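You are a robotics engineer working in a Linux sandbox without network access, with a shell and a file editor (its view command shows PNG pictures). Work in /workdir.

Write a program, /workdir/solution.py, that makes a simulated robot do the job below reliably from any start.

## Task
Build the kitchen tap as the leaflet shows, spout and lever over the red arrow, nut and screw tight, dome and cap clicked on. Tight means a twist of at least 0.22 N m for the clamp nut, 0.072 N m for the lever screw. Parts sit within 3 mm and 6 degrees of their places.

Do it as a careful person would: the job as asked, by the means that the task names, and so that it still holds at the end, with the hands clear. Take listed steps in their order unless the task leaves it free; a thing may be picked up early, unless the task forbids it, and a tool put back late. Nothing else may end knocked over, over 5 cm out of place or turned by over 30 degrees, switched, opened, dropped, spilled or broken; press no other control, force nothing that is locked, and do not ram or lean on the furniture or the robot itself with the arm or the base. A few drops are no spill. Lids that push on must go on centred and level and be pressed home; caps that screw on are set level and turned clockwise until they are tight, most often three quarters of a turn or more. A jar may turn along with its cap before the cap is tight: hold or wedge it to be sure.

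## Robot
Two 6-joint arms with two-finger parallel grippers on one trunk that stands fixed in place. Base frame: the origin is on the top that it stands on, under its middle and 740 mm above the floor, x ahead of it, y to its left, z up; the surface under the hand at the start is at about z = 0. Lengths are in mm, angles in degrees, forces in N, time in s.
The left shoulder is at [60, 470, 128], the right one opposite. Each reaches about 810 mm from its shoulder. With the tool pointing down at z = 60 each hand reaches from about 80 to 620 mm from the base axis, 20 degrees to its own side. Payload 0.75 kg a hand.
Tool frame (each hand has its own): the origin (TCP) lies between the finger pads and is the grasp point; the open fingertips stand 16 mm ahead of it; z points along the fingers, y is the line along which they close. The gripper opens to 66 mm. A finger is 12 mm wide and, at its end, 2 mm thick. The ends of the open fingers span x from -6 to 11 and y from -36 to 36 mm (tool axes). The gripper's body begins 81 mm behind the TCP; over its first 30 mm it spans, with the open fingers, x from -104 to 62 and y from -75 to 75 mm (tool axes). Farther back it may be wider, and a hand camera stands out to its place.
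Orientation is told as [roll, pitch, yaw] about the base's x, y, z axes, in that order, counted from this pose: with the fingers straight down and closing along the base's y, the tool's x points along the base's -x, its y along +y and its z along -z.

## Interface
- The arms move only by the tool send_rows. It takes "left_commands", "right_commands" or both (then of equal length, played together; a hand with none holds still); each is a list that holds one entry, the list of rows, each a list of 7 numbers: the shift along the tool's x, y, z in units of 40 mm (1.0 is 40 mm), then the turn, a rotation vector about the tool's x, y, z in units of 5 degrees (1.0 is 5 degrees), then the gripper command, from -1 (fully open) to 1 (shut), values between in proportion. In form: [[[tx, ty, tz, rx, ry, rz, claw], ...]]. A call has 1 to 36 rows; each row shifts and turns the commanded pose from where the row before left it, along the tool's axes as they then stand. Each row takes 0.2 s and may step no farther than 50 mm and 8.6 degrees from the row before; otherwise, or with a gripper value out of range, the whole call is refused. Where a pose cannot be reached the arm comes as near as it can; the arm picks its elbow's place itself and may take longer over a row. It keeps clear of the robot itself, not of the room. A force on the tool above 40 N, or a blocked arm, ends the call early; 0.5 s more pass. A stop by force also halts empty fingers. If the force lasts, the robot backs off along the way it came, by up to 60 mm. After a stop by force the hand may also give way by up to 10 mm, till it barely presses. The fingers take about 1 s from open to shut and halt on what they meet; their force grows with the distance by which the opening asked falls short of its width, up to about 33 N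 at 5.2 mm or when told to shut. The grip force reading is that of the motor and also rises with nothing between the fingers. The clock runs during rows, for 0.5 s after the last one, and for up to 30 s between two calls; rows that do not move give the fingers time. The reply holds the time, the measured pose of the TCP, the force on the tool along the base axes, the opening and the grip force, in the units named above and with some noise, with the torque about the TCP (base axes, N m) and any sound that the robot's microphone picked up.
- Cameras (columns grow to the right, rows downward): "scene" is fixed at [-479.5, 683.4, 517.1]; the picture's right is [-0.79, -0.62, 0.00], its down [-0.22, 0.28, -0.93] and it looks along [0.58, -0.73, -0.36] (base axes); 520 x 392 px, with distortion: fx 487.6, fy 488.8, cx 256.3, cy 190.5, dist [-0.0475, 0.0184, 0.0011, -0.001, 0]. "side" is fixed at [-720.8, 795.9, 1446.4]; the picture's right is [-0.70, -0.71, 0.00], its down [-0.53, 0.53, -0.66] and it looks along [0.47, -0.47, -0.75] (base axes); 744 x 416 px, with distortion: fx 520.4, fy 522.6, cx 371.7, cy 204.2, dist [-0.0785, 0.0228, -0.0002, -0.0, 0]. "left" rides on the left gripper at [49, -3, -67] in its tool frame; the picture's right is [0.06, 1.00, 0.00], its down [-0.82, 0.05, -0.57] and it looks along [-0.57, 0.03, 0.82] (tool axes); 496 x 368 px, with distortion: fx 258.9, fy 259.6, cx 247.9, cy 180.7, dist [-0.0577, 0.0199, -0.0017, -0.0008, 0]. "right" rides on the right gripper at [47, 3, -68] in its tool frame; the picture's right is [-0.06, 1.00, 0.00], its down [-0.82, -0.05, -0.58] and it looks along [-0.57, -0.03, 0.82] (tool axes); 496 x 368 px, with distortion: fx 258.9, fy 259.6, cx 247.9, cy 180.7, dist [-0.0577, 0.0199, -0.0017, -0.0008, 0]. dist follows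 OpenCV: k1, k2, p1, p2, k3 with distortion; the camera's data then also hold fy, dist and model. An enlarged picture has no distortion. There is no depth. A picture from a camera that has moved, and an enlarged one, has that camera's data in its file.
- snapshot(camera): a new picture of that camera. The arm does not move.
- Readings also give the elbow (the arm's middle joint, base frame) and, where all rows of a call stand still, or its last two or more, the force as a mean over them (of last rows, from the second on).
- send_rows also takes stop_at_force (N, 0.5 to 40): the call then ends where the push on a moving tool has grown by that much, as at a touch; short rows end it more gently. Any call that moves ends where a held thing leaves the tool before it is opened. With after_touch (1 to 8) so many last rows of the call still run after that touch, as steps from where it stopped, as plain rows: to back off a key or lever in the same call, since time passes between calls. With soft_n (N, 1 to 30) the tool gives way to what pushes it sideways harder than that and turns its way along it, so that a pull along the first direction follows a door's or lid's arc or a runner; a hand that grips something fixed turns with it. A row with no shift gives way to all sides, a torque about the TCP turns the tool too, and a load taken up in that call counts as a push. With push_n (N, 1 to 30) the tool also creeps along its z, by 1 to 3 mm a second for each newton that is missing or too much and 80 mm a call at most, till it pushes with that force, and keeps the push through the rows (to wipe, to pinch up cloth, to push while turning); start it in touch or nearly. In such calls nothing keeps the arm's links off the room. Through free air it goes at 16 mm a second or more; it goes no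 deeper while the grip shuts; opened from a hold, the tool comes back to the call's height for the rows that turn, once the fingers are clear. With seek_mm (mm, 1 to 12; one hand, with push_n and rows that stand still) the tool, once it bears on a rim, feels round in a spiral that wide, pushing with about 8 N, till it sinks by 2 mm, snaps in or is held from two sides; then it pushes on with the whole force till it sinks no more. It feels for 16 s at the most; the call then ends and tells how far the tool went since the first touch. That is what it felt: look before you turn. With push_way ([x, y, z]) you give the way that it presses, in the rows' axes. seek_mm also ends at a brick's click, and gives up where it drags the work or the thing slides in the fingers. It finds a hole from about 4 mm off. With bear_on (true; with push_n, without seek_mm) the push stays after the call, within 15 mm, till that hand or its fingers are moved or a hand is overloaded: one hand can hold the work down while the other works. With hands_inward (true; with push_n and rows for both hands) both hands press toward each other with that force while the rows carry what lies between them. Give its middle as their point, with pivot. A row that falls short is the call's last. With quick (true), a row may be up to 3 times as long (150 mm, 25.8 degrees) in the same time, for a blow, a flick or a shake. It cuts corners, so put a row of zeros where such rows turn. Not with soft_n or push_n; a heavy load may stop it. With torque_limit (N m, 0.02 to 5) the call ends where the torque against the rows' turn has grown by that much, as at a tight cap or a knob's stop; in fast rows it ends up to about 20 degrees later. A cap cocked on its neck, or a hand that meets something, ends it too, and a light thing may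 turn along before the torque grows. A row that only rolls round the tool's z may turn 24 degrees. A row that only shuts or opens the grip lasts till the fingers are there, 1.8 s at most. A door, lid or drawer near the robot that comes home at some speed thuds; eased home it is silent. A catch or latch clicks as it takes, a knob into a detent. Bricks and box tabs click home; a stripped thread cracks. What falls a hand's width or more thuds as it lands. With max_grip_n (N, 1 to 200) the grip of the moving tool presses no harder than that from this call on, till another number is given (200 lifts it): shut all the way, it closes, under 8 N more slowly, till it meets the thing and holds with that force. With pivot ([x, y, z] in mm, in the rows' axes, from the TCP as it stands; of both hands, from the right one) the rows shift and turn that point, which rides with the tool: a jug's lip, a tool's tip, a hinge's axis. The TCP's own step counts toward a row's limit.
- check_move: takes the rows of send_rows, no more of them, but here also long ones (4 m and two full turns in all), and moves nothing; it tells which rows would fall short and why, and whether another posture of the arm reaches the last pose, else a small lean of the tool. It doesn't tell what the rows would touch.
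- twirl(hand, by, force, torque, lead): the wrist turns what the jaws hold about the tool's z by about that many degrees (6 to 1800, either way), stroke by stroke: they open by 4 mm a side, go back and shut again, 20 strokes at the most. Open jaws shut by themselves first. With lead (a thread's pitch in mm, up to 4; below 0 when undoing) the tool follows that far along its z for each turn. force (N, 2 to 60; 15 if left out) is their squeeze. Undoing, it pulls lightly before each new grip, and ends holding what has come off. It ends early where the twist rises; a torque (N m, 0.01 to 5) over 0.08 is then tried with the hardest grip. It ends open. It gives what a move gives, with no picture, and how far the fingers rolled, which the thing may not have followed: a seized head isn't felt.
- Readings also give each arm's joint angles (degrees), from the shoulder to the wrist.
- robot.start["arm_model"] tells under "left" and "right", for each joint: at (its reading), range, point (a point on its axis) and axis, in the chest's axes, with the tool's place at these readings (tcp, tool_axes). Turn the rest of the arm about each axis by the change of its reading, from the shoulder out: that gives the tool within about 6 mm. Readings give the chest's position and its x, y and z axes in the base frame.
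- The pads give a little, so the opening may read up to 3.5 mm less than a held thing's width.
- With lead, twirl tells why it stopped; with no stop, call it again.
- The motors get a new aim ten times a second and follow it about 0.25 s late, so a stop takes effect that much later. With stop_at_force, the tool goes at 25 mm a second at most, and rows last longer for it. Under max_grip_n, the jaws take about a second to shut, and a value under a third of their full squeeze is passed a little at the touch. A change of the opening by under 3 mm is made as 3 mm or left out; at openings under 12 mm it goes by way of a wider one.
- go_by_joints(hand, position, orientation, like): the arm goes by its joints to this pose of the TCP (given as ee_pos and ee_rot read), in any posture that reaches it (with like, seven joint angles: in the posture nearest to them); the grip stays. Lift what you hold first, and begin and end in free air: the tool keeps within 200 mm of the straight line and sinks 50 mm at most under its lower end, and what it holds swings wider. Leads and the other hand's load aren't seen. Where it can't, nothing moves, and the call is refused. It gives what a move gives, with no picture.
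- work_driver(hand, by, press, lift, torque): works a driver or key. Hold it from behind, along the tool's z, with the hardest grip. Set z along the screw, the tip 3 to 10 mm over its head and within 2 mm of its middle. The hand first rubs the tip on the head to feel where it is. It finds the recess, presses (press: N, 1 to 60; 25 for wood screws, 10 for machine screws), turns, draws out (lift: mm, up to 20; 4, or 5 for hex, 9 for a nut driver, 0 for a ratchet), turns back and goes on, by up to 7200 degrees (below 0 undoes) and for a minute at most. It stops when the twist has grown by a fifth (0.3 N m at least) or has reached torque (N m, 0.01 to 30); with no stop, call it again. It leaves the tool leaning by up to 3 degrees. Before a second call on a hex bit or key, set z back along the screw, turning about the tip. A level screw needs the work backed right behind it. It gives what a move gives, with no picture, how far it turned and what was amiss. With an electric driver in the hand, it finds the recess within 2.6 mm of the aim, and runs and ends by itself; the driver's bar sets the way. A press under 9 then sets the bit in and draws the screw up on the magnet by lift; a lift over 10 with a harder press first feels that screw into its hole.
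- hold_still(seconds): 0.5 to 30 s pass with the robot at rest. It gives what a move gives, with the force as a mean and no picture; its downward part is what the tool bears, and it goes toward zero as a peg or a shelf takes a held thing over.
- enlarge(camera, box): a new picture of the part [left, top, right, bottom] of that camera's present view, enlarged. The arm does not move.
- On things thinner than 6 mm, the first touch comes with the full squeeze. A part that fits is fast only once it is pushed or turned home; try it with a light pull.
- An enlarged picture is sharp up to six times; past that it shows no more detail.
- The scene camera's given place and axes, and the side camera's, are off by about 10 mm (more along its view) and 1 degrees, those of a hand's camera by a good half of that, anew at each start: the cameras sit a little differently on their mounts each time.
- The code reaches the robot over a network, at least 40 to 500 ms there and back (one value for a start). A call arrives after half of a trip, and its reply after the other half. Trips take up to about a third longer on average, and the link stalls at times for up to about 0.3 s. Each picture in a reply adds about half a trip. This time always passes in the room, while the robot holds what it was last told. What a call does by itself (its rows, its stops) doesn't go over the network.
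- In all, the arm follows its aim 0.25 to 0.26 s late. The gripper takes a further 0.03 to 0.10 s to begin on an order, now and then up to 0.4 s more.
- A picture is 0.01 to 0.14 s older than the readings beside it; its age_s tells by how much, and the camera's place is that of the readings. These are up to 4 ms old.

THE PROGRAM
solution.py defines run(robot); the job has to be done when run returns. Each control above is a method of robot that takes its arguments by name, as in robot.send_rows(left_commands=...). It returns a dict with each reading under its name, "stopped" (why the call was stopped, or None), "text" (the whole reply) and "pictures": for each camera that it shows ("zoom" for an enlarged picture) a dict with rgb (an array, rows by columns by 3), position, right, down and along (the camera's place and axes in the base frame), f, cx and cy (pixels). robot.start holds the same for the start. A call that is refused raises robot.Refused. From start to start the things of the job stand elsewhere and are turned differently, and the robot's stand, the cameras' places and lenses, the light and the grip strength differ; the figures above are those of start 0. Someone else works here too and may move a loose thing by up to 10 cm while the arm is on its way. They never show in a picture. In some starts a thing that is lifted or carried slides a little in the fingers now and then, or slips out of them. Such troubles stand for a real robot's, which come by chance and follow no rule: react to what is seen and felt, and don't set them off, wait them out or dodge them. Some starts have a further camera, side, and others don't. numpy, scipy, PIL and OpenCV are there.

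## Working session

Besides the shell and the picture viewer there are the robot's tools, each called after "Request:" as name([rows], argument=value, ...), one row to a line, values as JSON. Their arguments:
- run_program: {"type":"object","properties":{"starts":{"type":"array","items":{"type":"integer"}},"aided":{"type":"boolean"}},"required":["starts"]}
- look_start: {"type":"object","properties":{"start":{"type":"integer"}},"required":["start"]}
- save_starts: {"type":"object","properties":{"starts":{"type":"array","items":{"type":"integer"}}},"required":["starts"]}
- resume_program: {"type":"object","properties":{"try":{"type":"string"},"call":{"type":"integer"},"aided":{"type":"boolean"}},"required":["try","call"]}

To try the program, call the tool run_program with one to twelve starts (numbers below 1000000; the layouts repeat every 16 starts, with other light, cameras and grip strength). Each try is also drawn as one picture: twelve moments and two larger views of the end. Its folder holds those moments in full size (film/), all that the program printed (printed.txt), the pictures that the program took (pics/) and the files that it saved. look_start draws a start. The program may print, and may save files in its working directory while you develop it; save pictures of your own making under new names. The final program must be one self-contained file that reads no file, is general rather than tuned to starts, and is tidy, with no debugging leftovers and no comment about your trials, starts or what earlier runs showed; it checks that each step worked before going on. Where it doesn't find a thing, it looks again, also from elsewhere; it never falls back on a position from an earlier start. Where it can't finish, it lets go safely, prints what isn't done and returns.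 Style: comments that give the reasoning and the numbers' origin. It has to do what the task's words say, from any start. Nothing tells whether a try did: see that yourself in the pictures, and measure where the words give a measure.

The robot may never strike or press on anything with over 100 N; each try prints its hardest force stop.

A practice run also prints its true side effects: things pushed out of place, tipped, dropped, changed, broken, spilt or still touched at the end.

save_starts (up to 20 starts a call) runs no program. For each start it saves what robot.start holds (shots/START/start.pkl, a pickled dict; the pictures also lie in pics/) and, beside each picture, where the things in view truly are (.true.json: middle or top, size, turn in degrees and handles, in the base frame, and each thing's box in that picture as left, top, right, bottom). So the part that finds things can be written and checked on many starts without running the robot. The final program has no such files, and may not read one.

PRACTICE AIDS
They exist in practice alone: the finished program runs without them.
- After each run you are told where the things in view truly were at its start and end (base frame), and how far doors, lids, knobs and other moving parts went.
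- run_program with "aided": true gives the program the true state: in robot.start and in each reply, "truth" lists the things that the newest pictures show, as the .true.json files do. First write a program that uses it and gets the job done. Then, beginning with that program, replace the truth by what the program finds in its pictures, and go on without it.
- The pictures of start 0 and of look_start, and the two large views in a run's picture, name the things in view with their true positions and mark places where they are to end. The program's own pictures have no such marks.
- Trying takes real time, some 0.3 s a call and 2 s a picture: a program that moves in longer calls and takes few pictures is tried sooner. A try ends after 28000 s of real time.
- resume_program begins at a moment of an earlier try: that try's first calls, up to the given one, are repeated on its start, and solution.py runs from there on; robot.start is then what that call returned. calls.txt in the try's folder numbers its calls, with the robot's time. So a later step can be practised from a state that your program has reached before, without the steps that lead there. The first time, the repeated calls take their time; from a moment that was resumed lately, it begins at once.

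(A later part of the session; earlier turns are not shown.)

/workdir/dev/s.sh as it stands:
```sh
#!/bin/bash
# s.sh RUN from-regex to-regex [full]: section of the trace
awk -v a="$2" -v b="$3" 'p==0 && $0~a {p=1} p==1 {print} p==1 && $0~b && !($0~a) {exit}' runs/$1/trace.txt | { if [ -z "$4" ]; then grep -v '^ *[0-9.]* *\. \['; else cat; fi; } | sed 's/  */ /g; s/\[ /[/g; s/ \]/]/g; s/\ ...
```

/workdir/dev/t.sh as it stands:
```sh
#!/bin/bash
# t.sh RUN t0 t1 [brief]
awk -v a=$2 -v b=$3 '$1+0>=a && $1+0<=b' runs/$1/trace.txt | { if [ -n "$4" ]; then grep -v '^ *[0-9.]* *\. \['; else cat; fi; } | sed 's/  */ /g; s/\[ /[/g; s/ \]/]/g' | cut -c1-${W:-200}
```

Request:
run_program(starts=[224,225,226,227,228,229,230,231,232,233], aided=true)

```text
start 224: the program ran to its end; ended at 1295 s after 1136 calls; force stops 0; side effects: none; picture: runs/049_start224/film.png
truly, at the start (base frame, mm): base ring middle [141.0, 1.0, 5.0], turned -170.0 degrees; tap spout middle [290.0, 313.0, 43.0], turned -90.0 degrees; slip ring middle [165.0, 322.0, 15.0], turned -89.0 degrees; tap cartridge middle [228.0, -172.0, 33.0], turned -131.0 degrees; tap lever middle [315.0, -24.0, 7.0], turned -67.0 degrees; clamp nut middle [339.0, 98.0, 7.0], turned 77.0 degrees; dome cover middle [39.0, -275.0, 12.0], turned 120.0 degrees; lever screw middle [152.0, 98.0, 4.0], turned -6.0 degrees; lever cap middle [241.0, -255.0, 5.0], turned 145.0 degrees; cross screwdriver middle [359.0, -184.0, 106.0], turned 92.0 degrees; leaflet middle [508.0, 70.0, 133.0], turned -84.0 degrees
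truly, at the end (base frame, mm): base ring middle [230.0, 59.0, 55.0], turned 118.0 degrees; tap spout middle [230.0, 144.0, 101.0], turned -90.0 degrees; slip ring middle [230.0, 61.0, 109.0], turned -60.0 degrees; tap cartridge middle [230.0, 59.0, 124.0], turned -90.0 degrees; tap lever middle [229.0, 94.0, 153.0], turned -90.0 degrees; clamp nut middle [230.0, 60.0, 122.0], turned 8.0 degrees; dome cover middle [230.0, 60.0, 124.0], turned 166.0 degrees; lever cap middle [230.0, 60.0, 167.0], turned 160.0 degrees; cross screwdriver middle [359.0, -184.0, 106.0], turned 92.0 degrees
The tap is built; the clamp nut bore 0.431 N m and the screw bore 0.103 N m.

start 225: the program ran to its end; ended at 1280 s after 1087 calls; force stops 0; side effects: none; picture: runs/049_start225/film.png
truly, at the start (base frame, mm): base ring middle [449.0, 60.0, 5.0], turned -21.0 degrees; tap spout middle [414.0, 252.0, 28.0], turned 42.0 degrees; slip ring middle [265.0, 320.0, 15.0], turned -90.0 degrees; tap cartridge middle [244.0, -265.0, 33.0], turned 59.0 degrees; tap lever middle [430.0, -74.0, 7.0], turned 36.0 degrees; clamp nut middle [355.0, -299.0, 7.0], turned -101.0 degrees; dome cover middle [86.0, -201.0, 12.0], turned 132.0 degrees; lever screw middle [198.0, -181.0, 3.0], turned -96.0 degrees; lever cap middle [319.0, -86.0, 5.0], turned -43.0 degrees; cross screwdriver middle [459.0, -184.0, 106.0], turned 92.0 degrees; leaflet middle [651.0, 108.0, 133.0], turned -91.0 degrees
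truly, at the end (base frame, mm): base ring middle [330.0, 60.0, 55.0], turned -109.0 degrees; tap spout middle [330.0, 144.0, 101.0], turned -90.0 degrees; slip ring middle [330.0, 61.0, 109.0], turned -30.0 degrees; tap cartridge middle [330.0, 59.0, 124.0], turned -92.0 degrees; tap lever middle [331.0, 94.0, 153.0], turned -92.0 degrees; clamp nut middle [330.0, 60.0, 122.0], turned -118.0 degrees; dome cover middle [330.0, 60.0, 124.0], turned 14.0 degrees; lever cap middle [330.0, 61.0, 167.0], turned 167.0 degrees; cross screwdriver middle [459.0, -184.0, 106.0], turned 92.0 degrees
The tap is built; the clamp nut bore 0.386 N m and the screw bore 0.099 N m.

start 226: the program ran to its end; ended at 1651 s after 1274 calls; force stops 0; side effects: none; picture: runs/049_start226/film.png
truly, at the start (base frame, mm): base ring middle [159.0, 105.0, 5.0], turned 6.0 degrees; tap spout middle [444.0, 126.0, 28.0], turned -96.0 degrees; slip ring middle [265.0, 320.0, 15.0], turned -90.0 degrees; tap cartridge middle [409.0, -65.0, 33.0], turned 70.0 degrees; tap lever middle [295.0, -122.0, 7.0], turned 66.0 degrees; clamp nut middle [383.0, -225.0, 7.0], turned 61.0 degrees; dome cover middle [211.0, -181.0, 12.0], turned -175.0 degrees; lever screw middle [300.0, 176.0, 4.0], turned 25.0 degrees; lever cap middle [455.0, -282.0, 5.0], turned 128.0 degrees; cross screwdriver middle [459.0, -185.0, 106.0], turned 92.0 degrees; leaflet middle [625.0, 129.0, 133.0], turned -84.0 degrees
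truly, at the end (base frame, mm): base ring middle [330.0, 60.0, 55.0], turned 138.0 degrees; tap spout middle [330.0, 144.0, 101.0], turned -90.0 degrees; slip ring middle [330.0, 61.0, 109.0], turned 120.0 degrees; tap cartridge middle [330.0, 59.0, 124.0], turned -91.0 degrees; tap lever middle [331.0, 94.0, 153.0], turned -91.0 degrees; clamp nut middle [330.0, 60.0, 122.0], turned -103.0 degrees; dome cover middle [330.0, 60.0, 124.0], turned 58.0 degrees; lever screw middle [330.0, 60.0, 157.0], turned -93.0 degrees; lever cap middle [331.0, 61.0, 167.0], turned 157.0 degrees; cross screwdriver middle [459.0, -185.0, 106.0], turned 92.0 degrees
On the way: the base ring is not between the fingers (1x); the screw sits askew in the fingers (1x); the screw has turned (1x)
The tap is built; the clamp nut bore 0.335 N m and the screw bore 0.087 N m.

start 227: the program ran to its end; ended at 1638 s after 1138 calls; force stops 0; side effects: none; picture: runs/049_start227/film.png
truly, at the start (base frame, mm): base ring middle [215.0, -122.0, 5.0], turned -74.0 degrees; tap spout middle [373.0, 119.0, 28.0], turned 158.0 degrees; slip ring middle [215.0, 270.0, 15.0], turned -90.0 degrees; tap cartridge middle [496.0, -186.0, 33.0], turned -130.0 degrees; tap lever middle [361.0, -100.0, 7.0], turned -176.0 degrees; clamp nut middle [261.0, -264.0, 7.0], turned -49.0 degrees; dome cover middle [159.0, -267.0, 12.0], turned 29.0 degrees; lever screw middle [459.0, -76.0, 3.0], turned -22.0 degrees; lever cap middle [173.0, -32.0, 5.0], turned -104.0 degrees; cross screwdriver middle [409.0, -235.0, 106.0], turned 92.0 degrees; leaflet middle [606.0, 102.0, 133.0], turned -91.0 degrees
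truly, at the end (base frame, mm): base ring middle [280.0, 9.0, 55.0], turned 121.0 degrees; tap spout middle [280.0, 94.0, 101.0], turned -90.0 degrees; slip ring middle [280.0, 11.0, 109.0], turned 135.0 degrees; tap cartridge middle [280.0, 8.0, 124.0], turned -91.0 degrees; tap lever middle [280.0, 44.0, 153.0], turned -90.0 degrees; clamp nut middle [280.0, 10.0, 122.0], turned 17.0 degrees; dome cover middle [280.0, 10.0, 124.0], turned 39.0 degrees; lever screw middle [280.0, 10.0, 157.0], turned 84.0 degrees; lever cap middle [280.0, 10.0, 167.0], turned -25.0 degrees; cross screwdriver middle [409.0, -235.0, 106.0], turned 92.0 degrees
On the way: the spout has turned (1x); the fingers slid off the screw (2x)
The tap is built; the clamp nut bore 0.329 N m and the screw bore 0.096 N m.

start 228: the program ran to its end; ended at 1281 s after 1070 calls; force stops 0; side effects: none; picture: runs/049_start228/film.png
truly, at the start (base frame, mm): base ring middle [98.0, 230.0, 5.0], turned 92.0 degrees; tap spout middle [349.0, 307.0, 28.0], turned -32.0 degrees; slip ring middle [215.0, 270.0, 15.0], turned -90.0 degrees; tap cartridge middle [193.0, 91.0, 33.0], turned -93.0 degrees; tap lever middle [295.0, -158.0, 9.0], turned 119.0 degrees; clamp nut middle [149.0, -127.0, 7.0], turned -101.0 degrees; dome cover middle [57.0, -249.0, 12.0], turned 126.0 degrees; lever screw middle [235.0, -282.0, 3.0], turned 106.0 degrees; lever cap middle [369.0, -105.0, 5.0], turned 169.0 degrees; cross screwdriver middle [409.0, -235.0, 106.0], turned 92.0 degrees; leaflet middle [611.0, 69.0, 133.0], turned -86.0 degrees
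truly, at the end (base frame, mm): base ring middle [280.0, 9.0, 55.0], turned -36.0 degrees; tap spout middle [281.0, 94.0, 101.0], turned -90.0 degrees; slip ring middle [280.0, 11.0, 109.0], turned -40.0 degrees; tap cartridge middle [280.0, 9.0, 124.0], turned -90.0 degrees; tap lever middle [281.0, 44.0, 153.0], turned -90.0 degrees; clamp nut middle [280.0, 10.0, 122.0], turned -100.0 degrees; dome cover middle [280.0, 10.0, 124.0], turned -74.0 degrees; lever cap middle [280.0, 11.0, 167.0], turned -113.0 degrees; cross screwdriver middle [409.0, -235.0, 106.0], turned 92.0 degrees
On the way: the base ring slipped out of the fingers (1x); the lever has turned (1x)
The tap is built; the clamp nut bore 0.339 N m and the screw bore 0.112 N m.

start 229: the program ran to its end; ended at 1763 s after 1476 calls; force stops 0; side effects: none; picture: runs/049_start229/film.png
truly, at the start (base frame, mm): base ring middle [145.0, 248.0, 5.0], turned -130.0 degrees; tap spout middle [409.0, 275.0, 43.0], turned -77.0 degrees; slip ring middle [265.0, 270.0, 15.0], turned -90.0 degrees; tap cartridge middle [255.0, -251.0, 33.0], turned -59.0 degrees; tap lever middle [383.0, -240.0, 7.0], turned 83.0 degrees; clamp nut middle [446.0, -4.0, 7.0], turned 159.0 degrees; dome cover middle [195.0, -57.0, 12.0], turned 98.0 degrees; lever screw middle [237.0, -166.0, 3.0], turned 173.0 degrees; lever cap middle [204.0, -339.0, 5.0], turned -2.0 degrees; cross screwdriver middle [459.0, -235.0, 106.0], turned 92.0 degrees; leaflet middle [638.0, 114.0, 133.0], turned -97.0 degrees
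truly, at the end (base frame, mm): base ring middle [330.0, 10.0, 55.0], turned 80.0 degrees; tap spout middle [331.0, 93.0, 101.0], turned -91.0 degrees; slip ring middle [330.0, 10.0, 110.0], turned -26.0 degrees; tap cartridge middle [330.0, 8.0, 124.0], turned -92.0 degrees; tap lever middle [331.0, 44.0, 153.0], turned -92.0 degrees; clamp nut middle [330.0, 10.0, 122.0], turned -1.0 degrees; dome cover middle [330.0, 10.0, 124.0], turned 58.0 degrees; lever cap middle [329.0, 10.0, 167.0], turned -58.0 degrees; cross screwdriver middle [459.0, -235.0, 106.0], turned 92.0 degrees
On the way: the slip ring slipped out of the fingers (1x); the cartridge slipped out of the fingers (1x); the cartridge is not where it was (1x); the clamp nut slipped out of the fingers (1x); the lever slipped out of the fingers (1x); the fingers slid off the screw (2x)
The tap is built; the clamp nut bore 0.344 N m and the screw bore 0.099 N m.

start 230: the program ran to its end; ended at 1990 s after 1290 calls; force stops 0; side effects: none; picture: runs/049_start230/film.png
truly, at the start (base frame, mm): base ring middle [119.0, 128.0, 5.0], turned -37.0 degrees; tap spout middle [425.0, 263.0, 28.0], turned -81.0 degrees; slip ring middle [270.0, 320.0, 15.0], turned -88.0 degrees; tap cartridge middle [250.0, -169.0, 33.0], turned 174.0 degrees; tap lever middle [90.0, -310.0, 7.0], turned -64.0 degrees; clamp nut middle [416.0, -362.0, 7.0], turned 153.0 degrees; dome cover middle [568.0, -224.0, 12.0], turned -119.0 degrees; lever screw middle [276.0, 205.0, 3.0], turned 160.0 degrees; lever cap middle [330.0, 178.0, 5.0], turned -17.0 degrees; cross screwdriver middle [459.0, -184.0, 106.0], turned 92.0 degrees; leaflet middle [616.0, 127.0, 133.0], turned -96.0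 degrees
truly, at the end (base frame, mm): base ring middle [330.0, 61.0, 55.0], turned -21.0 degrees; tap spout middle [329.0, 144.0, 101.0], turned -89.0 degrees; slip ring middle [330.0, 61.0, 109.0], turned 106.0 degrees; tap cartridge middle [330.0, 59.0, 124.0], turned -91.0 degrees; tap lever middle [330.0, 94.0, 153.0], turned -91.0 degrees; clamp nut middle [330.0, 60.0, 122.0], turned 169.0 degrees; dome cover middle [330.0, 60.0, 124.0], turned -59.0 degrees; lever screw middle [330.0, 60.0, 157.0], turned -174.0 degrees; lever cap middle [330.0, 61.0, 167.0], turned -163.0 degrees; cross screwdriver middle [459.0, -184.0, 106.0], turned 92.0 degrees
The tap is built; the clamp nut bore 0.419 N m and the screw bore 0.089 N m.

start 231: the program ran to its end; ended at 1591 s after 1129 calls; force stops 0; side effects: none; picture: runs/049_start231/film.png
truly, at the start (base frame, mm): base ring middle [422.0, 100.0, 5.0], turned 107.0 degrees; tap spout middle [340.0, 263.0, 43.0], turned -90.0 degrees; slip ring middle [215.0, 270.0, 15.0], turned -90.0 degrees; tap cartridge middle [117.0, -25.0, 33.0], turned -177.0 degrees; tap lever middle [497.0, -147.0, 7.0], turned 73.0 degrees; clamp nut middle [276.0, -249.0, 7.0], turned 71.0 degrees; dome cover middle [145.0, -238.0, 12.0], turned -166.0 degrees; lever screw middle [429.0, -336.0, 3.0], turned 94.0 degrees; lever cap middle [399.0, -21.0, 5.0], turned 118.0 degrees; cross screwdriver middle [409.0, -235.0, 106.0], turned 92.0 degrees; leaflet middle [588.0, 155.0, 133.0], turned -86.0 degrees
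truly, at the end (base frame, mm): base ring middle [280.0, 10.0, 55.0], turned -149.0 degrees; tap spout middle [279.0, 94.0, 101.0], turned -89.0 degrees; slip ring middle [280.0, 10.0, 109.0], turned -51.0 degrees; tap cartridge middle [280.0, 8.0, 124.0], turned -91.0 degrees; tap lever middle [280.0, 44.0, 153.0], turned -90.0 degrees; clamp nut middle [280.0, 10.0, 122.0], turned 106.0 degrees; dome cover middle [280.0, 10.0, 124.0], turned -22.0 degrees; lever cap middle [279.0, 10.0, 167.0], turned -49.0 degrees; cross screwdriver middle [409.0, -235.0, 106.0], turned 92.0 degrees
On the way: the dome is not in the fingers (1x)
The tap is built; the clamp nut bore 0.322 N m and the screw bore 0.084 N m.

start 232: the program ran to its end; ended at 1505 s after 1149 calls; force stops 0; side effects: none; picture: runs/049_start232/film.png
truly, at the start (base frame, mm): base ring middle [185.0, 371.0, 5.0], turned -116.0 degrees; tap spout middle [333.0, 209.0, 28.0], turned 90.0 degrees; slip ring middle [215.0, 270.0, 15.0], turned -90.0 degrees; tap cartridge middle [161.0, 48.0, 33.0], turned 1.0 degrees; tap lever middle [263.0, -418.0, 7.0], turned 121.0 degrees; clamp nut middle [282.0, -297.0, 7.0], turned -177.0 degrees; dome cover middle [118.0, -219.0, 12.0], turned -14.0 degrees; lever screw middle [276.0, -121.0, 3.0], turned -121.0 degrees; lever cap middle [222.0, -132.0, 5.0], turned 86.0 degrees; cross screwdriver middle [409.0, -235.0, 106.0], turned 92.0 degrees; leaflet middle [577.0, 125.0, 133.0], turned -81.0 degrees
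truly, at the end (base frame, mm): base ring middle [280.0, 11.0, 55.0], turned -147.0 degrees; tap spout middle [279.0, 94.0, 101.0], turned -89.0 degrees; slip ring middle [280.0, 10.0, 109.0], turned -44.0 degrees; tap cartridge middle [280.0, 8.0, 124.0], turned -90.0 degrees; tap lever middle [277.0, 43.0, 153.0], turned -86.0 degrees; clamp nut middle [280.0, 10.0, 122.0], turned 136.0 degrees; dome cover middle [280.0, 10.0, 124.0], turned 133.0 degrees; lever cap middle [280.0, 10.0, 167.0], turned 161.0 degrees; cross screwdriver middle [409.0, -235.0, 106.0], turned 92.0 degrees
On the way: the spout has turned (1x); the cartridge slipped out of the fingers (1x)
The tap is built; the clamp nut bore 0.331 N m and the screw bore 0.118 N m.

start 233: the program ran to its end; ended at 1434 s after 1115 calls; force stops 0; side effects: none; picture: runs/049_start233/film.png
truly, at the start (base frame, mm): base ring middle [292.0, 344.0, 5.0], turned -173.0 degrees; tap spout middle [343.0, 175.0, 28.0], turned 99.0 degrees; slip ring middle [210.0, 318.0, 15.0], turned -96.0 degrees; tap cartridge middle [132.0, 116.0, 33.0], turned 13.0 degrees; tap lever middle [260.0, -262.0, 7.0], turned 161.0 degrees; clamp nut middle [175.0, -65.0, 7.0], turned -102.0 degrees; dome cover middle [155.0, -220.0, 12.0], turned 180.0 degrees; lever screw middle [113.0, 9.0, 3.0], turned -95.0 degrees; lever cap middle [493.0, -64.0, 5.0], turned -9.0 degrees; cross screwdriver middle [409.0, -184.0, 106.0], turned 92.0 degrees; leaflet middle [550.0, 300.0, 133.0], turned -81.0 degrees
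truly, at the end (base frame, mm): base ring middle [280.0, 60.0, 55.0], turned -78.0 degrees; tap spout middle [278.0, 144.0, 101.0], turned -89.0 degrees; slip ring middle [280.0, 61.0, 109.0], turned -42.0 degrees; tap cartridge middle [280.0, 59.0, 124.0], turned -92.0 degrees; tap lever middle [281.0, 94.0, 153.0], turned -91.0 degrees; clamp nut middle [280.0, 60.0, 122.0], turned -12.0 degrees; dome cover middle [280.0, 60.0, 124.0], turned -149.0 degrees; lever cap middle [280.0, 61.0, 167.0], turned 37.0 degrees; cross screwdriver middle [409.0, -184.0, 106.0], turned 92.0 degrees; leaflet middle [550.0, 300.0, 133.0], turned -81.0 degrees
On the way: the spout has turned (1x); the cartridge is not where it was (1x)
The tap is built; the clamp nut bore 0.379 N m and the screw bore 0.097 N m.
```

```bash
cd /workdir && cat src/90_job.py
```

```text
# ---------------------------------------------------------------- building the tap

# Tightening: the torque that the task asks, the grip for running the thread down, which slips before
# it can strip it, the thread's pitch, and the fingertips' height over the part's origin.
Thread = collections.namedtuple("Thread", "torque squeeze pitch tips")
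THREADS = {NUT: Thread(0.22, 12, 1.5, 5), SCREW: Thread(0.072, 25, 0.8, 0.8)}
WRIST_FRICTION = 0.025  # what the wrist reads while it turns freely
PUSH_HOME = 31  # push fits take up to 25 N, and friction adds to the reading
# Where the fingertips press a part down: how far apart they are, and the height of its top face there.
SHOULDERS = {BASE_RING: (48, 10), SPOUT: (46, 48), SLIP_RING: (46, 5), CARTRIDGE: (17, 48), DOME: (36, 24),
             LEVER: (16, 18), CAP: (0, 10.5)}
# Where the fingertips go to swing a part: just under the middle of the spout's tube, and of the lever's bar.
HANDLES = {SPOUT: (120, 0, 52), LEVER: (62, 0, 7)}


class Job(Handling):
    """Puts the parts on in order, and checks each before the next."""

    def __init__(self, robot):
        super().__init__(robot)
        self.done, self.twists, self.faults, self.setbacks = [], {}, [], []
        self.corrections = collections.Counter()
        self.trouble = None  # the failure that has yet to be recovered from

    def need(self, part):
        if not self.locate(part):
            raise Trouble(f"the {part.name} is nowhere to be seen")

    def clear_away(self, part):
        self.need(part)
        self.bring(part)

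    def in_the_way(self, part):
        """Whether the tap, once built as far as this part, would keep both hands from it."""
        later = self.room(part, before(part))
        return part in self.places and not any(self.grips(arm, part, self.places[part], later, False) for arm in self.arms)

    def fetch(self, part):
        if self.failures in (4, 7):  # after so many, the place where it lies may be to blame
            self.clear_away(part)
        for _ in range(5):
            self.need(part)
            grip = self.fitting_grip(part, self.places[part], self.room(part))
            if grip is not None:
                return self.take(self.fitter, part, grip)
            self.bring(part)
        raise Trouble(f"the {part.name} cannot be taken in the way that it has to go on")

    def put_on(self, part):
        arm, top, foot = self.fitter, self.level_with_top(part), Z * part.corners[:, 2].min()

        def lower(height, step, force):
            arm.sink(at(height), apply(arm.held, foot), step, force)
            return (arm.tool @ arm.held)[2, 3] - height

        def at(height):
            return shift(aside + Z * (height - part.seat)) @ goals[0] @ inv(arm.held)

        for miss in (0, 0, 0.8, -0.8, 0, 1.5, -1.5):  # a single camera is least sure of distance
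            aside, goals = np.zeros(3), self.ways_home(part, arm.held)
            if not goals:
                raise Trouble(f"the {part.name} cannot go on as it is held")
            self.hover(arm, at(top - 10), 24)
            sure = self.check_hold(arm)
            arm.settle(at(top + 9), apply(arm.held, foot), across=1.0, tries=5)
            if not (self.check_hold(arm) or sure):
                raise Trouble(f"the {part.name} sits askew in the fingers")
            sight = unit(apply(arm.tool @ arm.held, foot) - (arm.tool @ arm.mount)[:3, 3])
            aside = miss * unit(sight * [1, 1, 0]) + self.hole_offset(part)
            arm.heard = ""
            if top > part.entry + 10:
                lower(part.entry + 7, 4, TOUCH)
            if lower(part.entry - 5, 0.9 if part is SCREW else 1.5, TOUCH) < 3 or part is CAP:
                break
            height = (arm.tool @ arm.held)[2, 3]
            if part is SCREW and height > part.entry + 1:
                # Its tip is on the lever now, which tells where on the line of sight it is.
                farther = np.clip((top - 0.8 - height) / min(sight[2], -0.3), -2, 2)
                arm.held = inv(arm.tool) @ shift(sight * farther) @ arm.tool @ arm.held
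            arm.relax()
            arm.lift(top + 10 - height)
        else:
            raise Trouble(f"the {part.name} does not find its way on")
        force = PUSH_HOME if part is CARTRIDGE else TOUCH + 2
        lower(part.seat + 5, 2 if part is SCREW else 5, force)
        lower(part.seat - 2, 2, force)
        if part in (DOME, CAP):
            arm.press(apply(arm.held, foot), PUSH_HOME)
        self.let_go(arm, 20 if part in THREADS else 45)

    def hole_offset(self, part):
        """Where the stem's hole is, by the lever, in one picture with the screw.

        The loose lever droops, so the stem is under the middle of its socket, 1 mm behind its hole.
        """
        if part is not SCREW:
            return np.zeros(3)
        view = self.fitter.look(self.home(SCREW)[:3, 3], 22)
        fit = fit_part(view, LEVER, [self.places[LEVER]], 3, [2, 2, 1, 1.5, 1.5, 1])
        offset = (apply(fit.pose, Z * 6) - self.stand[:3, 3]) * [1, 1, 0]
        return offset.clip(-2, 2) * (fit.share > 0.6)

    def straddle(self, part, T):
        """Bring the open fingers down round a part on the tap, unless they are there already.

        They must stay off the part's seat: drawn down on it by the thread, they rub and feign a twist.
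        """
        arm, middle = self.fitter, TIP * Z

        def near(across, upright):
            move, twist = arm.miss(T, middle)
            return math.hypot(*move[:2]) < across and abs(move[2]) < upright and np.linalg.norm(twist) < 3

        arm.opening = self.opening_for(part)
        for attempt in range(4):
            if attempt or not near(4, 8):
                if apply(arm.tool, middle)[2] < T[2, 3]:
                    arm.lift(12)
                self.hover(arm, T, max(16, LEVER.entry + 24 - T[2, 3]))
                arm.settle(shift(Z * 16) @ T, middle, across=1.0, tries=6)
                arm.sink(shift(Z * 6) @ T, middle, 3, TOUCH)
            arm.poise(T, middle)
            if near(1.8, 2.5):
                return
        raise Trouble(f"the fingers do not get round the {part.name}")

    def tighten(self, part):
        """Turn the nut or the screw in strokes of the wrist. Returns the twist that it bore in the end."""
        arm, thread = self.fitter, THREADS[part]
        flats, proud = heading(self.places[part]), self.places[part][2, 3] - part.seat
        starts = [shift(apply(self.home(part), Z * thread.tips)) @ attitude(flats + yaw) @ shift((-OFF_AXIS, 0, -TIP[2]))
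                  for yaw in range(0, 360, part.period or 5)]
        start = max((T for T in starts if arm.solve(T, 6) is not None), key=lambda T: arm.solve(T)[5], default=None)
        if start is None:
            raise Trouble(f"the {part.name} is out of reach")
        stiff, pulls, missed = False, [], 0
        for _ in range(40):  # the screw needs eight strokes of 300 degrees, and then a few pulls
            self.straddle(part, shift(Z * (max(0, proud - 1.5) - 0.7 * stiff)) @ start)  # a full stroke sinks 0.7 mm
            wound = arm.aim[5]
            arm.grip(0, max_grip_n=200 if stiff else thread.squeeze)
            too_high = apply(arm.tool, TIP * Z)[2] > part.seat + max(0, proud) + thread.tips + 1.5
            missed = missed + 1 if too_high or abs(arm.width - part.span) > 3.5 else 0
            if missed > 4:
                raise Trouble(f"the {part.name} is not between the fingers")
            if stiff and not missed:
                twist = self.pull_tight(thread.torque)
                stiff = twist > 0.75 * thread.torque
                pulls += [twist] * bool(stiff)
            elif not missed:
                stopped = arm.roll(wound + 140, 15, torque_limit=0.8 * thread.torque)
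                proud -= thread.pitch * (wound - arm.q[5]) / 360
                stiff = bool(stopped) or arm.twist > thread.torque or proud < -1.5
                pulls = pulls if wound - arm.q[5] < 120 else []  # if it ran on that far, it had only seemed tight
            lost = arm.width < part.span - 3.5
            arm.grip(self.opening_for(part), max_grip_n=200)
            if lost:  # fingers that snap off the head can turn it back a little
                self.setbacks.append(f"the fingers slid off the {part.name}")
                pulls = pulls[:2]
                arm.lift(15)
            # The less the twist is over what is asked, the more pulls it takes to be sure of it.
            elif len(pulls) > 1 and max(pulls[1:]) > (1.65 - 0.1 * len(pulls)) * thread.torque:
                arm.lift(45)
                return max(pulls[1:])
            arm.roll(arm.aim[5] - wound)
        raise Trouble(f"the {part.name} turns but does not get tight")

    def pull_tight(self, torque):
        """Turn on in small steps. Returns the twist reached, or 0 if the thread still runs freely.

        On the screw the fingers slip, and bite best as the head's corners pass, so this goes on for 60 degrees.
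        """
        arm, felt, best = self.fitter, [], 0
        began = arm.tool[:3, 3]
        while len(felt) < 40 and best <= 1.45 * torque and np.linalg.norm(arm.tool[:3, 3] - began) < 3:
            arm.roll(1.5)
            felt.append(arm.twist - WRIST_FRICTION)
            best = max(best, np.mean(felt[-5:]) - 0.04 / math.sqrt(len(felt[-5:])))  # less twice the noise
            if len(felt) > 15 and best < 0.4 * torque:
                return 0
        return best

    def feel_screw(self):
        """The screw's pose on the tap, by a touch on its head; in pictures its mirror image misleads."""
        arm, head = self.fitter, SCREW.corners[:, 2].max()
        grip = shift(Z * head) @ DOWN @ shift(-TIP)
        arm.opening = 0
        for goal in self.ways_home(SCREW, inv(grip))[:1]:
            self.hover(arm, goal @ grip, 24)
            arm.settle(shift(Z * 12) @ goal @ grip, across=1.0, tries=6)
            proud = arm.sink(shift(-4 * Z) @ goal @ grip, TIP, 1.0, TOUCH + 1) - 3.2  # the pads give 0.8 mm
            arm.relax()
            arm.lift(30)
            if proud > -2:
                self.places[SCREW] = shift(Z * proud) @ self.home(SCREW)
                return shift(Z * proud)
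        self.lose(SCREW, "is not in the lever")

    def tamp(self, part):
        """Press a part home with the fingertips on its top."""
        arm, (arm.opening, height) = self.fitter, SHOULDERS[part]
        for yaw in part.yaws:
            grip = shift(Z * height) @ attitude(yaw) @ shift(-TIP)
            for goal in self.ways_home(part, inv(grip))[:1]:
                above = max(self.level_with_top(part) - height, self.places[part][2, 3]) - part.seat
                above += 28 if part is CARTRIDGE else 10  # clear of its stem
                self.hover(arm, goal @ grip, above + 10)
                arm.settle(shift(Z * above) @ goal @ grip, across=0.8, tries=6)
                arm.sink(shift(-2 * Z) @ goal @ grip, TIP, 2.5, 2 * TOUCH)
                arm.press(TIP, PUSH_HOME + 3)
                arm.relax()
                return arm.lift(above + 30)
        raise Trouble(f"the {part.name} is out of reach")

    def align(self, part, angle):
        """Turn a part on the tap clockwise by a few degrees."""
        arm, T = self.fitter, self.places[part]
        grips = self.grips(arm, part, T, self.room(part, at_tap=True), True)
        if not grips:
            raise Trouble(f"the {part.name} is out of reach")
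        arm.opening = self.opening_for(part)
        self.hover(arm, T @ grips[0], HOVER)
        self.close_on(arm, part, grips[0])
        goal = arm.q[5] - angle
        for _ in range(4):
            arm.roll(np.clip(arm.q[5] - goal, -4, 4))
            if abs(arm.q[5] - goal) < 0.4 or abs(arm.twist) > 0.3:
                break
        self.let_go(arm)

    def measure(self, part):
        """Look at the tap from the side, where heights show, for the part's pose on it."""
        if part is SCREW:
            return self.feel_screw()
        arm, home = self.fitter, self.home(part)
        arm.opening = FULL_OPENING
        for q in itertools.islice(self.clear_viewpoints(arm, home[:3, 3], (200,), (-25,)), 0, 9, 4):
            self.travel(arm, q)
            fit = fit_on_tap(arm.look(apply(home, part.corners), 12), part, home)
            if fit.share > 0.4 and fit.pose[2, 3] > part.seat - 3:  # any lower, it is the part beneath
                self.places[part] = same_way(part, fit.pose, home)
                return inv(home) @ self.places[part]
        self.lose(part, "is not on the tap")

    def bearing(self, part):
        """How far the spout or the lever points off the arrow. From the side, a finger would hide the spout."""
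        if part is LEVER:
            return heading(self.measure(LEVER))
        home = self.home(SPOUT)
        for slant in (0, -12, 12):
            if arm := self.face(apply(home, HANDLES[SPOUT]), (240, 290), [PLUMB + slant]):
                T = aimed(arm.look(apply(home, HANDLES[SPOUT]), 95), home, 45)
                if T is not None:
                    self.places[SPOUT] = T
                    return heading(inv(home) @ T)
        raise Trouble("the spout does not show over the arrow")

    def point(self, part):
        """Swing the spout or the lever over the arrow, by shutting the fingers gently round it there."""
        arm = self.fitter
        for attempt in range(8):
            off = self.bearing(part)
            if abs(off) < min(3 + attempt / 2, 5):  # the task allows 6 degrees
                return
            T = self.home(part) @ turn(Z * (off - np.clip(off, -8, 8)))  # the open fingers span 10 each way
            room, grip = self.room(part), shift(HANDLES[part]) @ DOWN @ shift(-TIP)
            ways = [(room.gap(arm, q, FULL_OPENING), yaw) for yaw in (0, 180)
                    if (q := arm.solve(T @ grip @ turn(Z * yaw), 6)) is not None]
            if not ways or max(ways)[0] < 2:
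                break
            arm.opening, T = FULL_OPENING, T @ grip @ turn(Z * max(ways)[1])
            self.hover(arm, T, HOVER)
            arm.settle(shift(Z * 26) @ T, across=1.0, tries=6)
            if arm.sink(T, TIP, 4, TOUCH) < 3:
                arm.grip(0, rest=10, max_grip_n=10)
            arm.relax()
            arm.grip(FULL_OPENING, max_grip_n=200)
            arm.lift(HOVER)
        raise Trouble(f"the {part.name} does not stay over the arrow")

    def install(self, part):
        """Put a part on, unless it is there, and work on it till it is seen to be home."""
        arm = self.fitter
        if not self.on_tap(part):
            self.fetch(part)
            self.put_on(part)
        elif part in THREADS:
            self.measure(part)
        if part in THREADS:
            self.twists[part] = self.tighten(part)
        for attempt in range(5):
            off = self.measure(part)
            if off[2, 3] < 1.5 and (arm.clicked or part not in (DOME, CAP) or attempt > 1):  # the task allows 3 mm
                return
            self.corrections[part] += 1
            if part in THREADS or self.corrections[part] > 8:  # what still does not go is not forced
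                break
            if part in (CARTRIDGE, LEVER) and abs(heading(off)) > 3 and attempt % 2 == 0:  # its key or square binds
                self.align(part, heading(off))
            else:
                self.tamp(part)
        raise Trouble(f"the {part.name} does not go home")

    def recover(self):
        """After trouble: empty hands go up and open; what is still held goes back on the bench."""
        for arm in self.arms:
            if arm.part and not arm.holding:
                part, arm.part = arm.part, None
                self.last_seen[part] = (arm.tool @ arm.held)[:3, 3]
                if math.dist(self.last_seen[part][:2], self.stand[:2, 3]) < 15:  # it may have fallen into place
                    self.places[part] = self.home(part)
            if arm is self.busy and arm.tool[2, 3] < 220:
                arm.relax()
                if not arm.part:
                    arm.grip(arm.width + 10, max_grip_n=200)
                arm.lift(50)
            if arm.part:
                self.put_aside(arm)

    def persist(self, step, *arguments, tries=10):
        """Take a step till it works out, setting the hands right after each failure."""
        for self.failures in range(tries):
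            try:
                if self.trouble:
                    self.recover()
                    self.trouble = None
                return step(*arguments)
            except Trouble as trouble:
                self.trouble = trouble
                self.setbacks.append(str(trouble))
        raise self.trouble

    def try_to(self, step, *arguments, tries):
        """Like persist, but a failure is only noted for the report."""
        try:
            self.persist(step, *arguments, tries=tries)
        except (Trouble, self.robot.Refused) as trouble:
            self.faults.append(str(trouble))

    def build(self):
        self.persist(self.get_bearings, tries=2)
        self.persist(self.survey, tries=3)
        self.persist(self.calibrate, self.other(self.fitter), (190, 230), (0, 15, 30), 3)
        self.persist(self.calibrate, self.fitter, (170, 200), (-30, -12, 6, 24), 6)
        for part in filter(self.in_the_way, PARTS):
            with contextlib.suppress(Trouble):  # it gets another chance when its turn comes
                self.persist(self.clear_away, part, tries=6)
        for part in PARTS:
            self.persist(self.install, part)
            self.done.append(part)
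            if part is SPOUT:
                with contextlib.suppress(Trouble):  # it swivels, and is checked again at the end
                    self.persist(self.point, SPOUT, tries=2)
        for part in HANDLES:  # tightening may have dragged them round
            self.try_to(self.point, part, tries=2)

    def stand_back(self):
        for arm in self.arms:
            self.park(arm)


def run(robot):
    job = Job(robot)
    job.try_to(job.build, tries=1)
    job.try_to(job.stand_back, tries=4)
    faults = job.faults + [f"the {part.name} is not fitted" for part in PARTS if part not in job.done]
    faults += [f"the {part.name} bore only {twist:.3f} N m before the fingers slipped"
               for part, twist in job.twists.items() if twist < THREADS[part].torque]
    borne = " and ".join(f"the {part.name} bore {twist:.3f} N m" for part, twist in job.twists.items())
    if setbacks := collections.Counter(job.setbacks + [knock for arm in job.arms for knock in arm.knocks]):
        print("On the way: " + "; ".join(f"{setback} ({count}x)" for setback, count in setbacks.items()))
    print("Not done: " + "; ".join(faults) if faults else f"The tap is built; {borne}.")
```

```bash
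cd /workdir; bash dev/s.sh 049_start232 '===== lever' 'cpu' | grep -E "=====|bearing|point\(|align|RESULT|!!|FINAL|>>|tighten|put_on" | cut -c1-170 | tail -50
```

```text
 833.5 ===== lever ([263, -418, 7], -59, 6, [-7, 22]) #639
 903.8 put_on(lever) #684
 933.2 RESULT lever [0.2 0.2 0.3] h1.4 l3.4 ([278, 44, 151], 93, 4, [138, 164]) 
 933.2 ===== screw ([276, -121, 3], 59, 80, [-4, 11]) #710
 994.5 put_on(screw) #750
1039.2 tighten(screw) #789
1213.7 >> send_rows stopped in row 6 (left hand): the torque grew by the amount asked; 
1303.1 tighten -> 0.12
1332.6 RESULT screw [0 0 0.4] h0.0 l0.0 ([280, 10, 157], -102, 0, [148, 166]) 
1332.6 ===== cap ([222, -132, 5], -94, 0, [0, 11]) #1029
1394.5 put_on(cap) #1071
1412.4 >> send_rows heard: snap
1421.4 RESULT cap [0.1 0.2 -1.1] h0.0 l0.2 ([280, 10, 167], -16, 0, [162, 173]) snap
1421.4 point(spout) #1093
1421.4 bearing(spout) #1093
1424.0 bearing -> -0.50
1424.0 point(lever) #1095
1424.0 bearing(lever) #1095
1426.6 RESULT lever [-0.3 -1.8 3] h7.3 l2.6 ([276, 43, 153], 97, 0, [144, 162]) snap
1426.6 bearing -> 7.32
1449.6 bearing(lever) #1112
1451.2 RESULT lever [0.7 0.3 -0] h4.7 l0.3 ([277, 43, 153], 95, 0, [144, 162]) snap
1451.2 bearing -> 4.73
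1475.1 bearing(lever) #1130
1476.6 RESULT lever [0.6 0.4 0.1] h4.3 l0.2 ([277, 43, 153], 94, 0, [144, 162]) snap
1476.6 bearing -> 4.31
1499.4 bearing(lever) #1147
1500.9 RESULT lever [0.5 0.3 0.2] h4.0 l0.3 ([277, 43, 153], 94, 0, [144, 162]) snap
1500.9 bearing -> 4.02
1505.1 FINAL [([279, 94, 101], 91, 2, [54, 147]), ([277, 43, 153], 94, 0, [144, 162]), ([280, 10, 157], -104, 0, [148, 166]), ([280, 10, 167
```

```bash
cd /workdir && bash dev/t.sh 049_start232 1426 1502 | cut -c1-170 | grep -vE "fit v" | head -70; echo; for d in runs/04[1-9]*; do [ -f $d/trace.txt ] && echo "$d $(awk '/point\(lever\)/{p=1} p&&/bearing ->/{printf "%s ", $NF}' $d/trace.txt) | $(grep 'RESULT lever' $d/trace.txt | head -1 | grep -oE ' h[-0-9.]+')"; done
```

```text
1426.6 RESULT lever [-0.3 -1.8 3.] h7.3 l2.6 ([276.0, 43.0, 153.0], 97.0, 0, [144.0, 162.0]) snap
1426.6 bearing -> 7.32
1430.6 . [1.7 -3.6 -23.2] [1.2 0.4 0.1] got [3.4 -5.8 -17.7] at [280.5 78.4 189.5] F [0. -2. 4.] M [0.13 0.09 0.01] w 65.5
1431.7 . [-1.1 1. -9.] [0.6 0.4 0.1] got [-1.4 1. -9.8] at [279.1 79.5 179.7] F [2. -1. 4.] M [0.16 0.11 -0.04] w 65.5
1432.6 . [0. 0.2 -0.8] [0. 0.1 0.1] got [-0.2 0.3 -1.1] at [278.9 79.8 178.6] F [0. -2. 3.] M [0.14 0.14 -0.02] w 65.5
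1432.6 settle True 3 [0.2 -0. -1.6] [0. 0.2 0.2]
1433.5 . [0. 0. -4.] [0. 0. 0.] got [0. 0.1 -2.8] at [279. 79.8 175.8] F [0. -1. 3.] M [0.16 0.12 -0.01] w 65.5
1434.4 . [0. 0. -4.] [-0.1 -0. -0.1] got [-0.4 -0. -4.7] at [278.6 79.8 171.1] F [0. -3. 4.] M [0.17 0.03 -0.04] w 65.5
1435.3 . [0.2 0. -4.] [-0.1 -0. -0.] got [0.8 0. -3.1] at [279.4 79.9 167.9] F [-0. -2. 3.] M [0.19 0.05 0.04] w 65.5
1436.2 . [-0. 0. -4.] [-0. 0. -0.1] got [-0.1 0.2 -4.5] at [279.2 80.1 163.5] F [1. -2. 3.] M [0.13 0.04 -0.01] w 65.5
1437.1 . [0. -0.1 -4.] [-0.1 -0. -0.1] got [0.1 -0.2 -3.7] at [279.4 79.9 159.7] F [1. -1. 3.] M [0.21 0.06 0.03] w 65.5
1438.0 . [-0. 0. -4.] [-0. 0. -0.1] got [-0.1 -0.1 -5.3] at [279.3 79.8 154.5] F [1. -2. 3.] M [0.18 0.05 0.03] w 65.5
1438.9 . [0. 0. -3.8] [-0. -0. 0.1] got [-0.2 0.3 -3.] at [279.1 80.1 151.5] F [1. -3. 3.] M [0.17 0. -0.01] w 65.5
1438.9 sink 151.0 n 7 miss [0.1 -0.3 -0.5] [-0.1 -0. 0.2] F [1. -3. 3.]
1445.2 grip [0.] 10 w 16.5 F [-2. -1. 3.] tip [273.3 74.1 148.4]
1448.0 grip [66.] 200 w 65.7 F [-0. 0. 1.] tip [274.1 74.7 148.3]
1449.6 bearing(lever) #1112
1451.2 RESULT lever [0.7 0.3 -0.] h4.7 l0.3 ([277.0, 43.0, 153.0], 95.0, 0, [144.0, 162.0]) snap
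1451.2 bearing -> 4.73
1455.3 . [1.8 -2.9 -23.6] [1.5 0.6 -0.] got [3.3 -3.9 -18.9] at [280.3 79.5 188.8] F [0. -1. 2.] M [0.1 0.12 0.] w 65.7
1456.3 . [-0.9 0.2 -8.5] [0.2 0.3 -0.1] got [-0.4 0.2 -8.2] at [279.8 79.7 180.5] F [1. -1. 3.] M [0.17 0.06 0.02] w 65.7
1457.2 . [-0.4 0. -1.3] [0. 0.1 0.] got [-0.2 -0.1 -1.9] at [279.6 79.6 178.6] F [1. -2. 3.] M [0.2 0.03 0.01] w 65.7
1457.2 settle True 3 [-0.5 0.2 -1.6] [0. 0.2 0.2]
1458.1 . [-0.1 0. -4.] [0. 0. 0.] got [-0.3 0.5 -5.2] at [279.3 80.1 173.4] F [2. -3. 3.] M [0.18 0.04 0.01] w 65.7
1459.0 . [0. -0.1 -4.] [-0. 0. 0.] got [-0.1 0.1 -4.5] at [279.2 80.2 168.9] F [1. -4. 3.] M [0.18 0.03 -0.03] w 65.7
1459.9 . [0. -0.1 -4.] [-0. 0. 0.] got [0.2 0. -3.2] at [279.4 80.2 165.7] F [1. -3. 4.] M [0.22 0.05 -0.05] w 65.7
1460.8 . [-0. -0.1 -4.] [-0. 0. 0.] got [-0.6 -0.7 -1.9] at [278.8 79.5 163.8] F [1. -1. 4.] M [0.19 0.03 -0.02] w 65.7
1461.7 . [0.1 0. -4.] [0. 0. 0.] got [0.2 -0.4 -4.6] at [279. 79.1 159.2] F [0. -1. 3.] M [0.17 0.02 -0.01] w 65.7
1462.6 . [0. 0.2 -4.] [0. 0. 0.] got [-0. 0.2 -3.8] at [279. 79.3 155.4] F [1. -1. 3.] M [0.19 0.08 -0.02] w 65.7
1463.5 . [0. 0.1 -4.] [0. 0. 0.] got [0.3 -0.6 -3.7] at [279.4 78.7 151.7] F [0. -1. 3.] M [0.19 0.04 0.02] w 65.7
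1464.4 . [-0. 0.4 -1.] [0. 0.1 0.] got [-0.8 -0.5 -2.2] at [278.6 78.2 149.6] F [-1. 1. 1.] M [-0.14 -0.15 -0.05] w 65.7
1464.4 sink 151.0 n 8 miss [0.6 1.5 1.4] [-0. -0.1 -0.] F [-1. 1. 1.]
1470.5 grip [0.] 10 w 16.2 F [-2. -0. 2.] tip [274. 73.3 147.1]
1473.4 grip [66.] 200 w 65.8 F [-0. 2. 0.] tip [274.3 73.6 147.1]
1475.1 bearing(lever) #1130
1476.6 RESULT lever [0.6 0.4 0.1] h4.3 l0.2 ([277.0, 43.0, 153.0], 94.0, 0, [144.0, 162.0]) snap
1476.6 bearing -> 4.31
1480.6 . [1.7 -3.8 -23.8] [1.4 0.4 0.1] got [3.5 -6.7 -19.1] at [280.5 77.8 188.8] F [-0. 1. 2.] M [0. 0.06 0.01] w 65.8
1481.7 . [-1. 1.6 -8.5] [0.6 0.4 -0.1] got [-0.6 1.9 -7.8] at [279.8 79.7 181.] F [1. -1. 3.] M [0.17 0.11 -0.01] w 65.8
1482.6 . [-0.4 0. -1.6] [-0.1 0.1 -0.1] got [-0.2 -0. -3.3] at [279.6 79.7 177.7] F [0. -2. 3.] M [0.19 0.04 0.03] w 65.8
1482.6 settle True 3 [-0.5 0. -0.7] [-0.2 0.2 0.1]
1483.5 . [-0.1 0. -4.] [-0.1 0. 0.] got [-0.4 0.9 -4.8] at [279.3 80.6 172.9] F [2. -3. 3.] M [0.14 0.08 0.02] w 65.8
1484.4 . [0. -0.3 -4.] [-0.1 -0. 0.] got [-0.6 -0.8 -4.6] at [278.6 79.8 168.3] F [1. -3. 3.] M [0.18 0.06 0.04] w 65.8
1485.3 . [0.2 0. -4.] [-0.1 -0. 0.] got [-0.3 0.2 -4.1] at [278.3 80. 164.2] F [0. -1. 3.] M [0.17 0.04 0.] w 65.8
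1486.2 . [0.3 -0. -4.] [-0.1 -0. 0.] got [-0.1 -0.2 -3.2] at [278.2 79.8 161.] F [2. -2. 2.] M [0.19 0. 0.04] w 65.8
1487.0 . [0.3 0. -4.] [-0. -0. 0.] got [0. 0.2 -4.6] at [278.3 80. 156.4] F [0. -2. 3.] M [0.16 0.1 -0.01] w 65.8
1488.0 . [0.3 -0. -4.] [-0. -0. 0.] got [0.8 -0.9 -1.5] at [279. 79.1 154.8] F [-1. -1. 3.] M [0.19 0.01 -0.02] w 65.8
1488.9 . [0. 0.2 -4.] [0.1 0. 0.] got [0.5 0.2 -3.9] at [279.5 79.3 150.9] F [0. -1. 3.] M [0.19 0.04 0.04] w 65.8
1488.9 sink 151.0 n 7 miss [-0.4 0.5 0.1] [0.2 0.1 -0.] F [0. -1. 3.]
1495.0 grip [0.] 10 w 16.2 F [-3. 2. 1.] tip [274. 74.9 146.3]
1497.7 grip [66.] 200 w 65.8 F [2. -4. 3.] tip [274.2 75.7 143.4]
1499.4 bearing(lever) #1147
1500.9 RESULT lever [0.5 0.3 0.2] h4.0 l0.3 ([277.0, 43.0, 153.0], 94.0, 0, [144.0, 162.0]) snap
1500.9 bearing -> 4.02
1500.9 stand_back() #1149

runs/041_start130 -3.05 -0.12  |  h-0.3
runs/041_start131 -6.86 -1.64  |  h-0.6
runs/041_start132 0.18  |  h-0.2
runs/041_start134 -2.71  |  h-1.3
runs/041_start136 -6.02 0.37  |  h1.5
runs/041_start138 -1.29  |  h0.4
runs/041_start139 -1.11  |  h1.7
runs/041_start143 2.97  |  h3.2
runs/041_start152 -3.08 -0.82  |  h-1.9
runs/041_start168 3.99 0.34  |  h-0.3
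runs/042_start138  | 
runs/047_start208  | 
runs/047_start209  | 
runs/047_start210  | 
runs/047_start211  | 
runs/047_start212  | 
runs/047_start213  | 
runs/047_start214  | 
runs/047_start215  | 
runs/048_start209  | 
runs/048_start210  | 
runs/048_start212  | 
runs/048_start213  | 
runs/048_start214  | 
runs/048_start215  | 
runs/049_start224 0.10  |  h1.5
runs/049_start225 -0.97  |  h0.6
runs/049_start226 -3.29 -1.16  |  h-2.2
runs/049_start227 0.08  |  h0.7
runs/049_start228 -3.03 -0.54  |  h-2.9
runs/049_start229 -0.87  |  h-0.0
runs/049_start230 -3.44 -0.94  |  h-3.2
runs/049_start231 -1.88  |  h0.4
runs/049_start232 7.32 4.73 4.31 4.02  |  h1.4
runs/049_start233 -3.50 -2.09  |  h-1.3
```

```bash
cd /workdir; for d in runs/0[23]* runs/040*; do [ -f $d/trace.txt ] && r="$(awk '/point\(lever\)/{p=1} p&&/bearing ->/{printf "%s ", $NF}' $d/trace.txt)" && [ -n "$r" ] && echo -n "$(basename $d): $r; "; done
```

```text
024_start48: -1.40 ; 024_start49: -2.76 ; 024_start50: 0.94 ; 024_start51: -0.90 ; 024_start54: 2.11 ; 024_start56: 1.76 ; 024_start59: -8.80 -3.03 ; 024_start63: -0.00 ; 025_start52: 0.96 ; 025_start55: -0.83 ; 025_start57: 1.18 ; 025_start58: -1.90 ; 025_start69: 0.46 ; 025_start70: -3.36 -0.07 ; 025_start85: -4.09 -0.02 ; 034_start111: -1.27 ; 034_start112: 0.18 ; 034_start113: -2.93 ; 034_start114: -1.55 ; 034_start115: 3.48 1.93 ; 034_start117: -11.34 -3.82 -2.11 ; 034_start118: 0.02 ; 034_start119: 3.31 2.43 ; 038_start121: 0.73 ; 038_start122: -3.97 -0.69 ; 038_start123: -0.46 ; 038_start124: -3.50 -1.52 ; 038_start125: -2.50 ; 038_start126: -6.86 -0.95 ; 038_start127: -4.24 -1.25 ; 038_start128: -0.19 ; 038_start129: -1.19 ; 
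```

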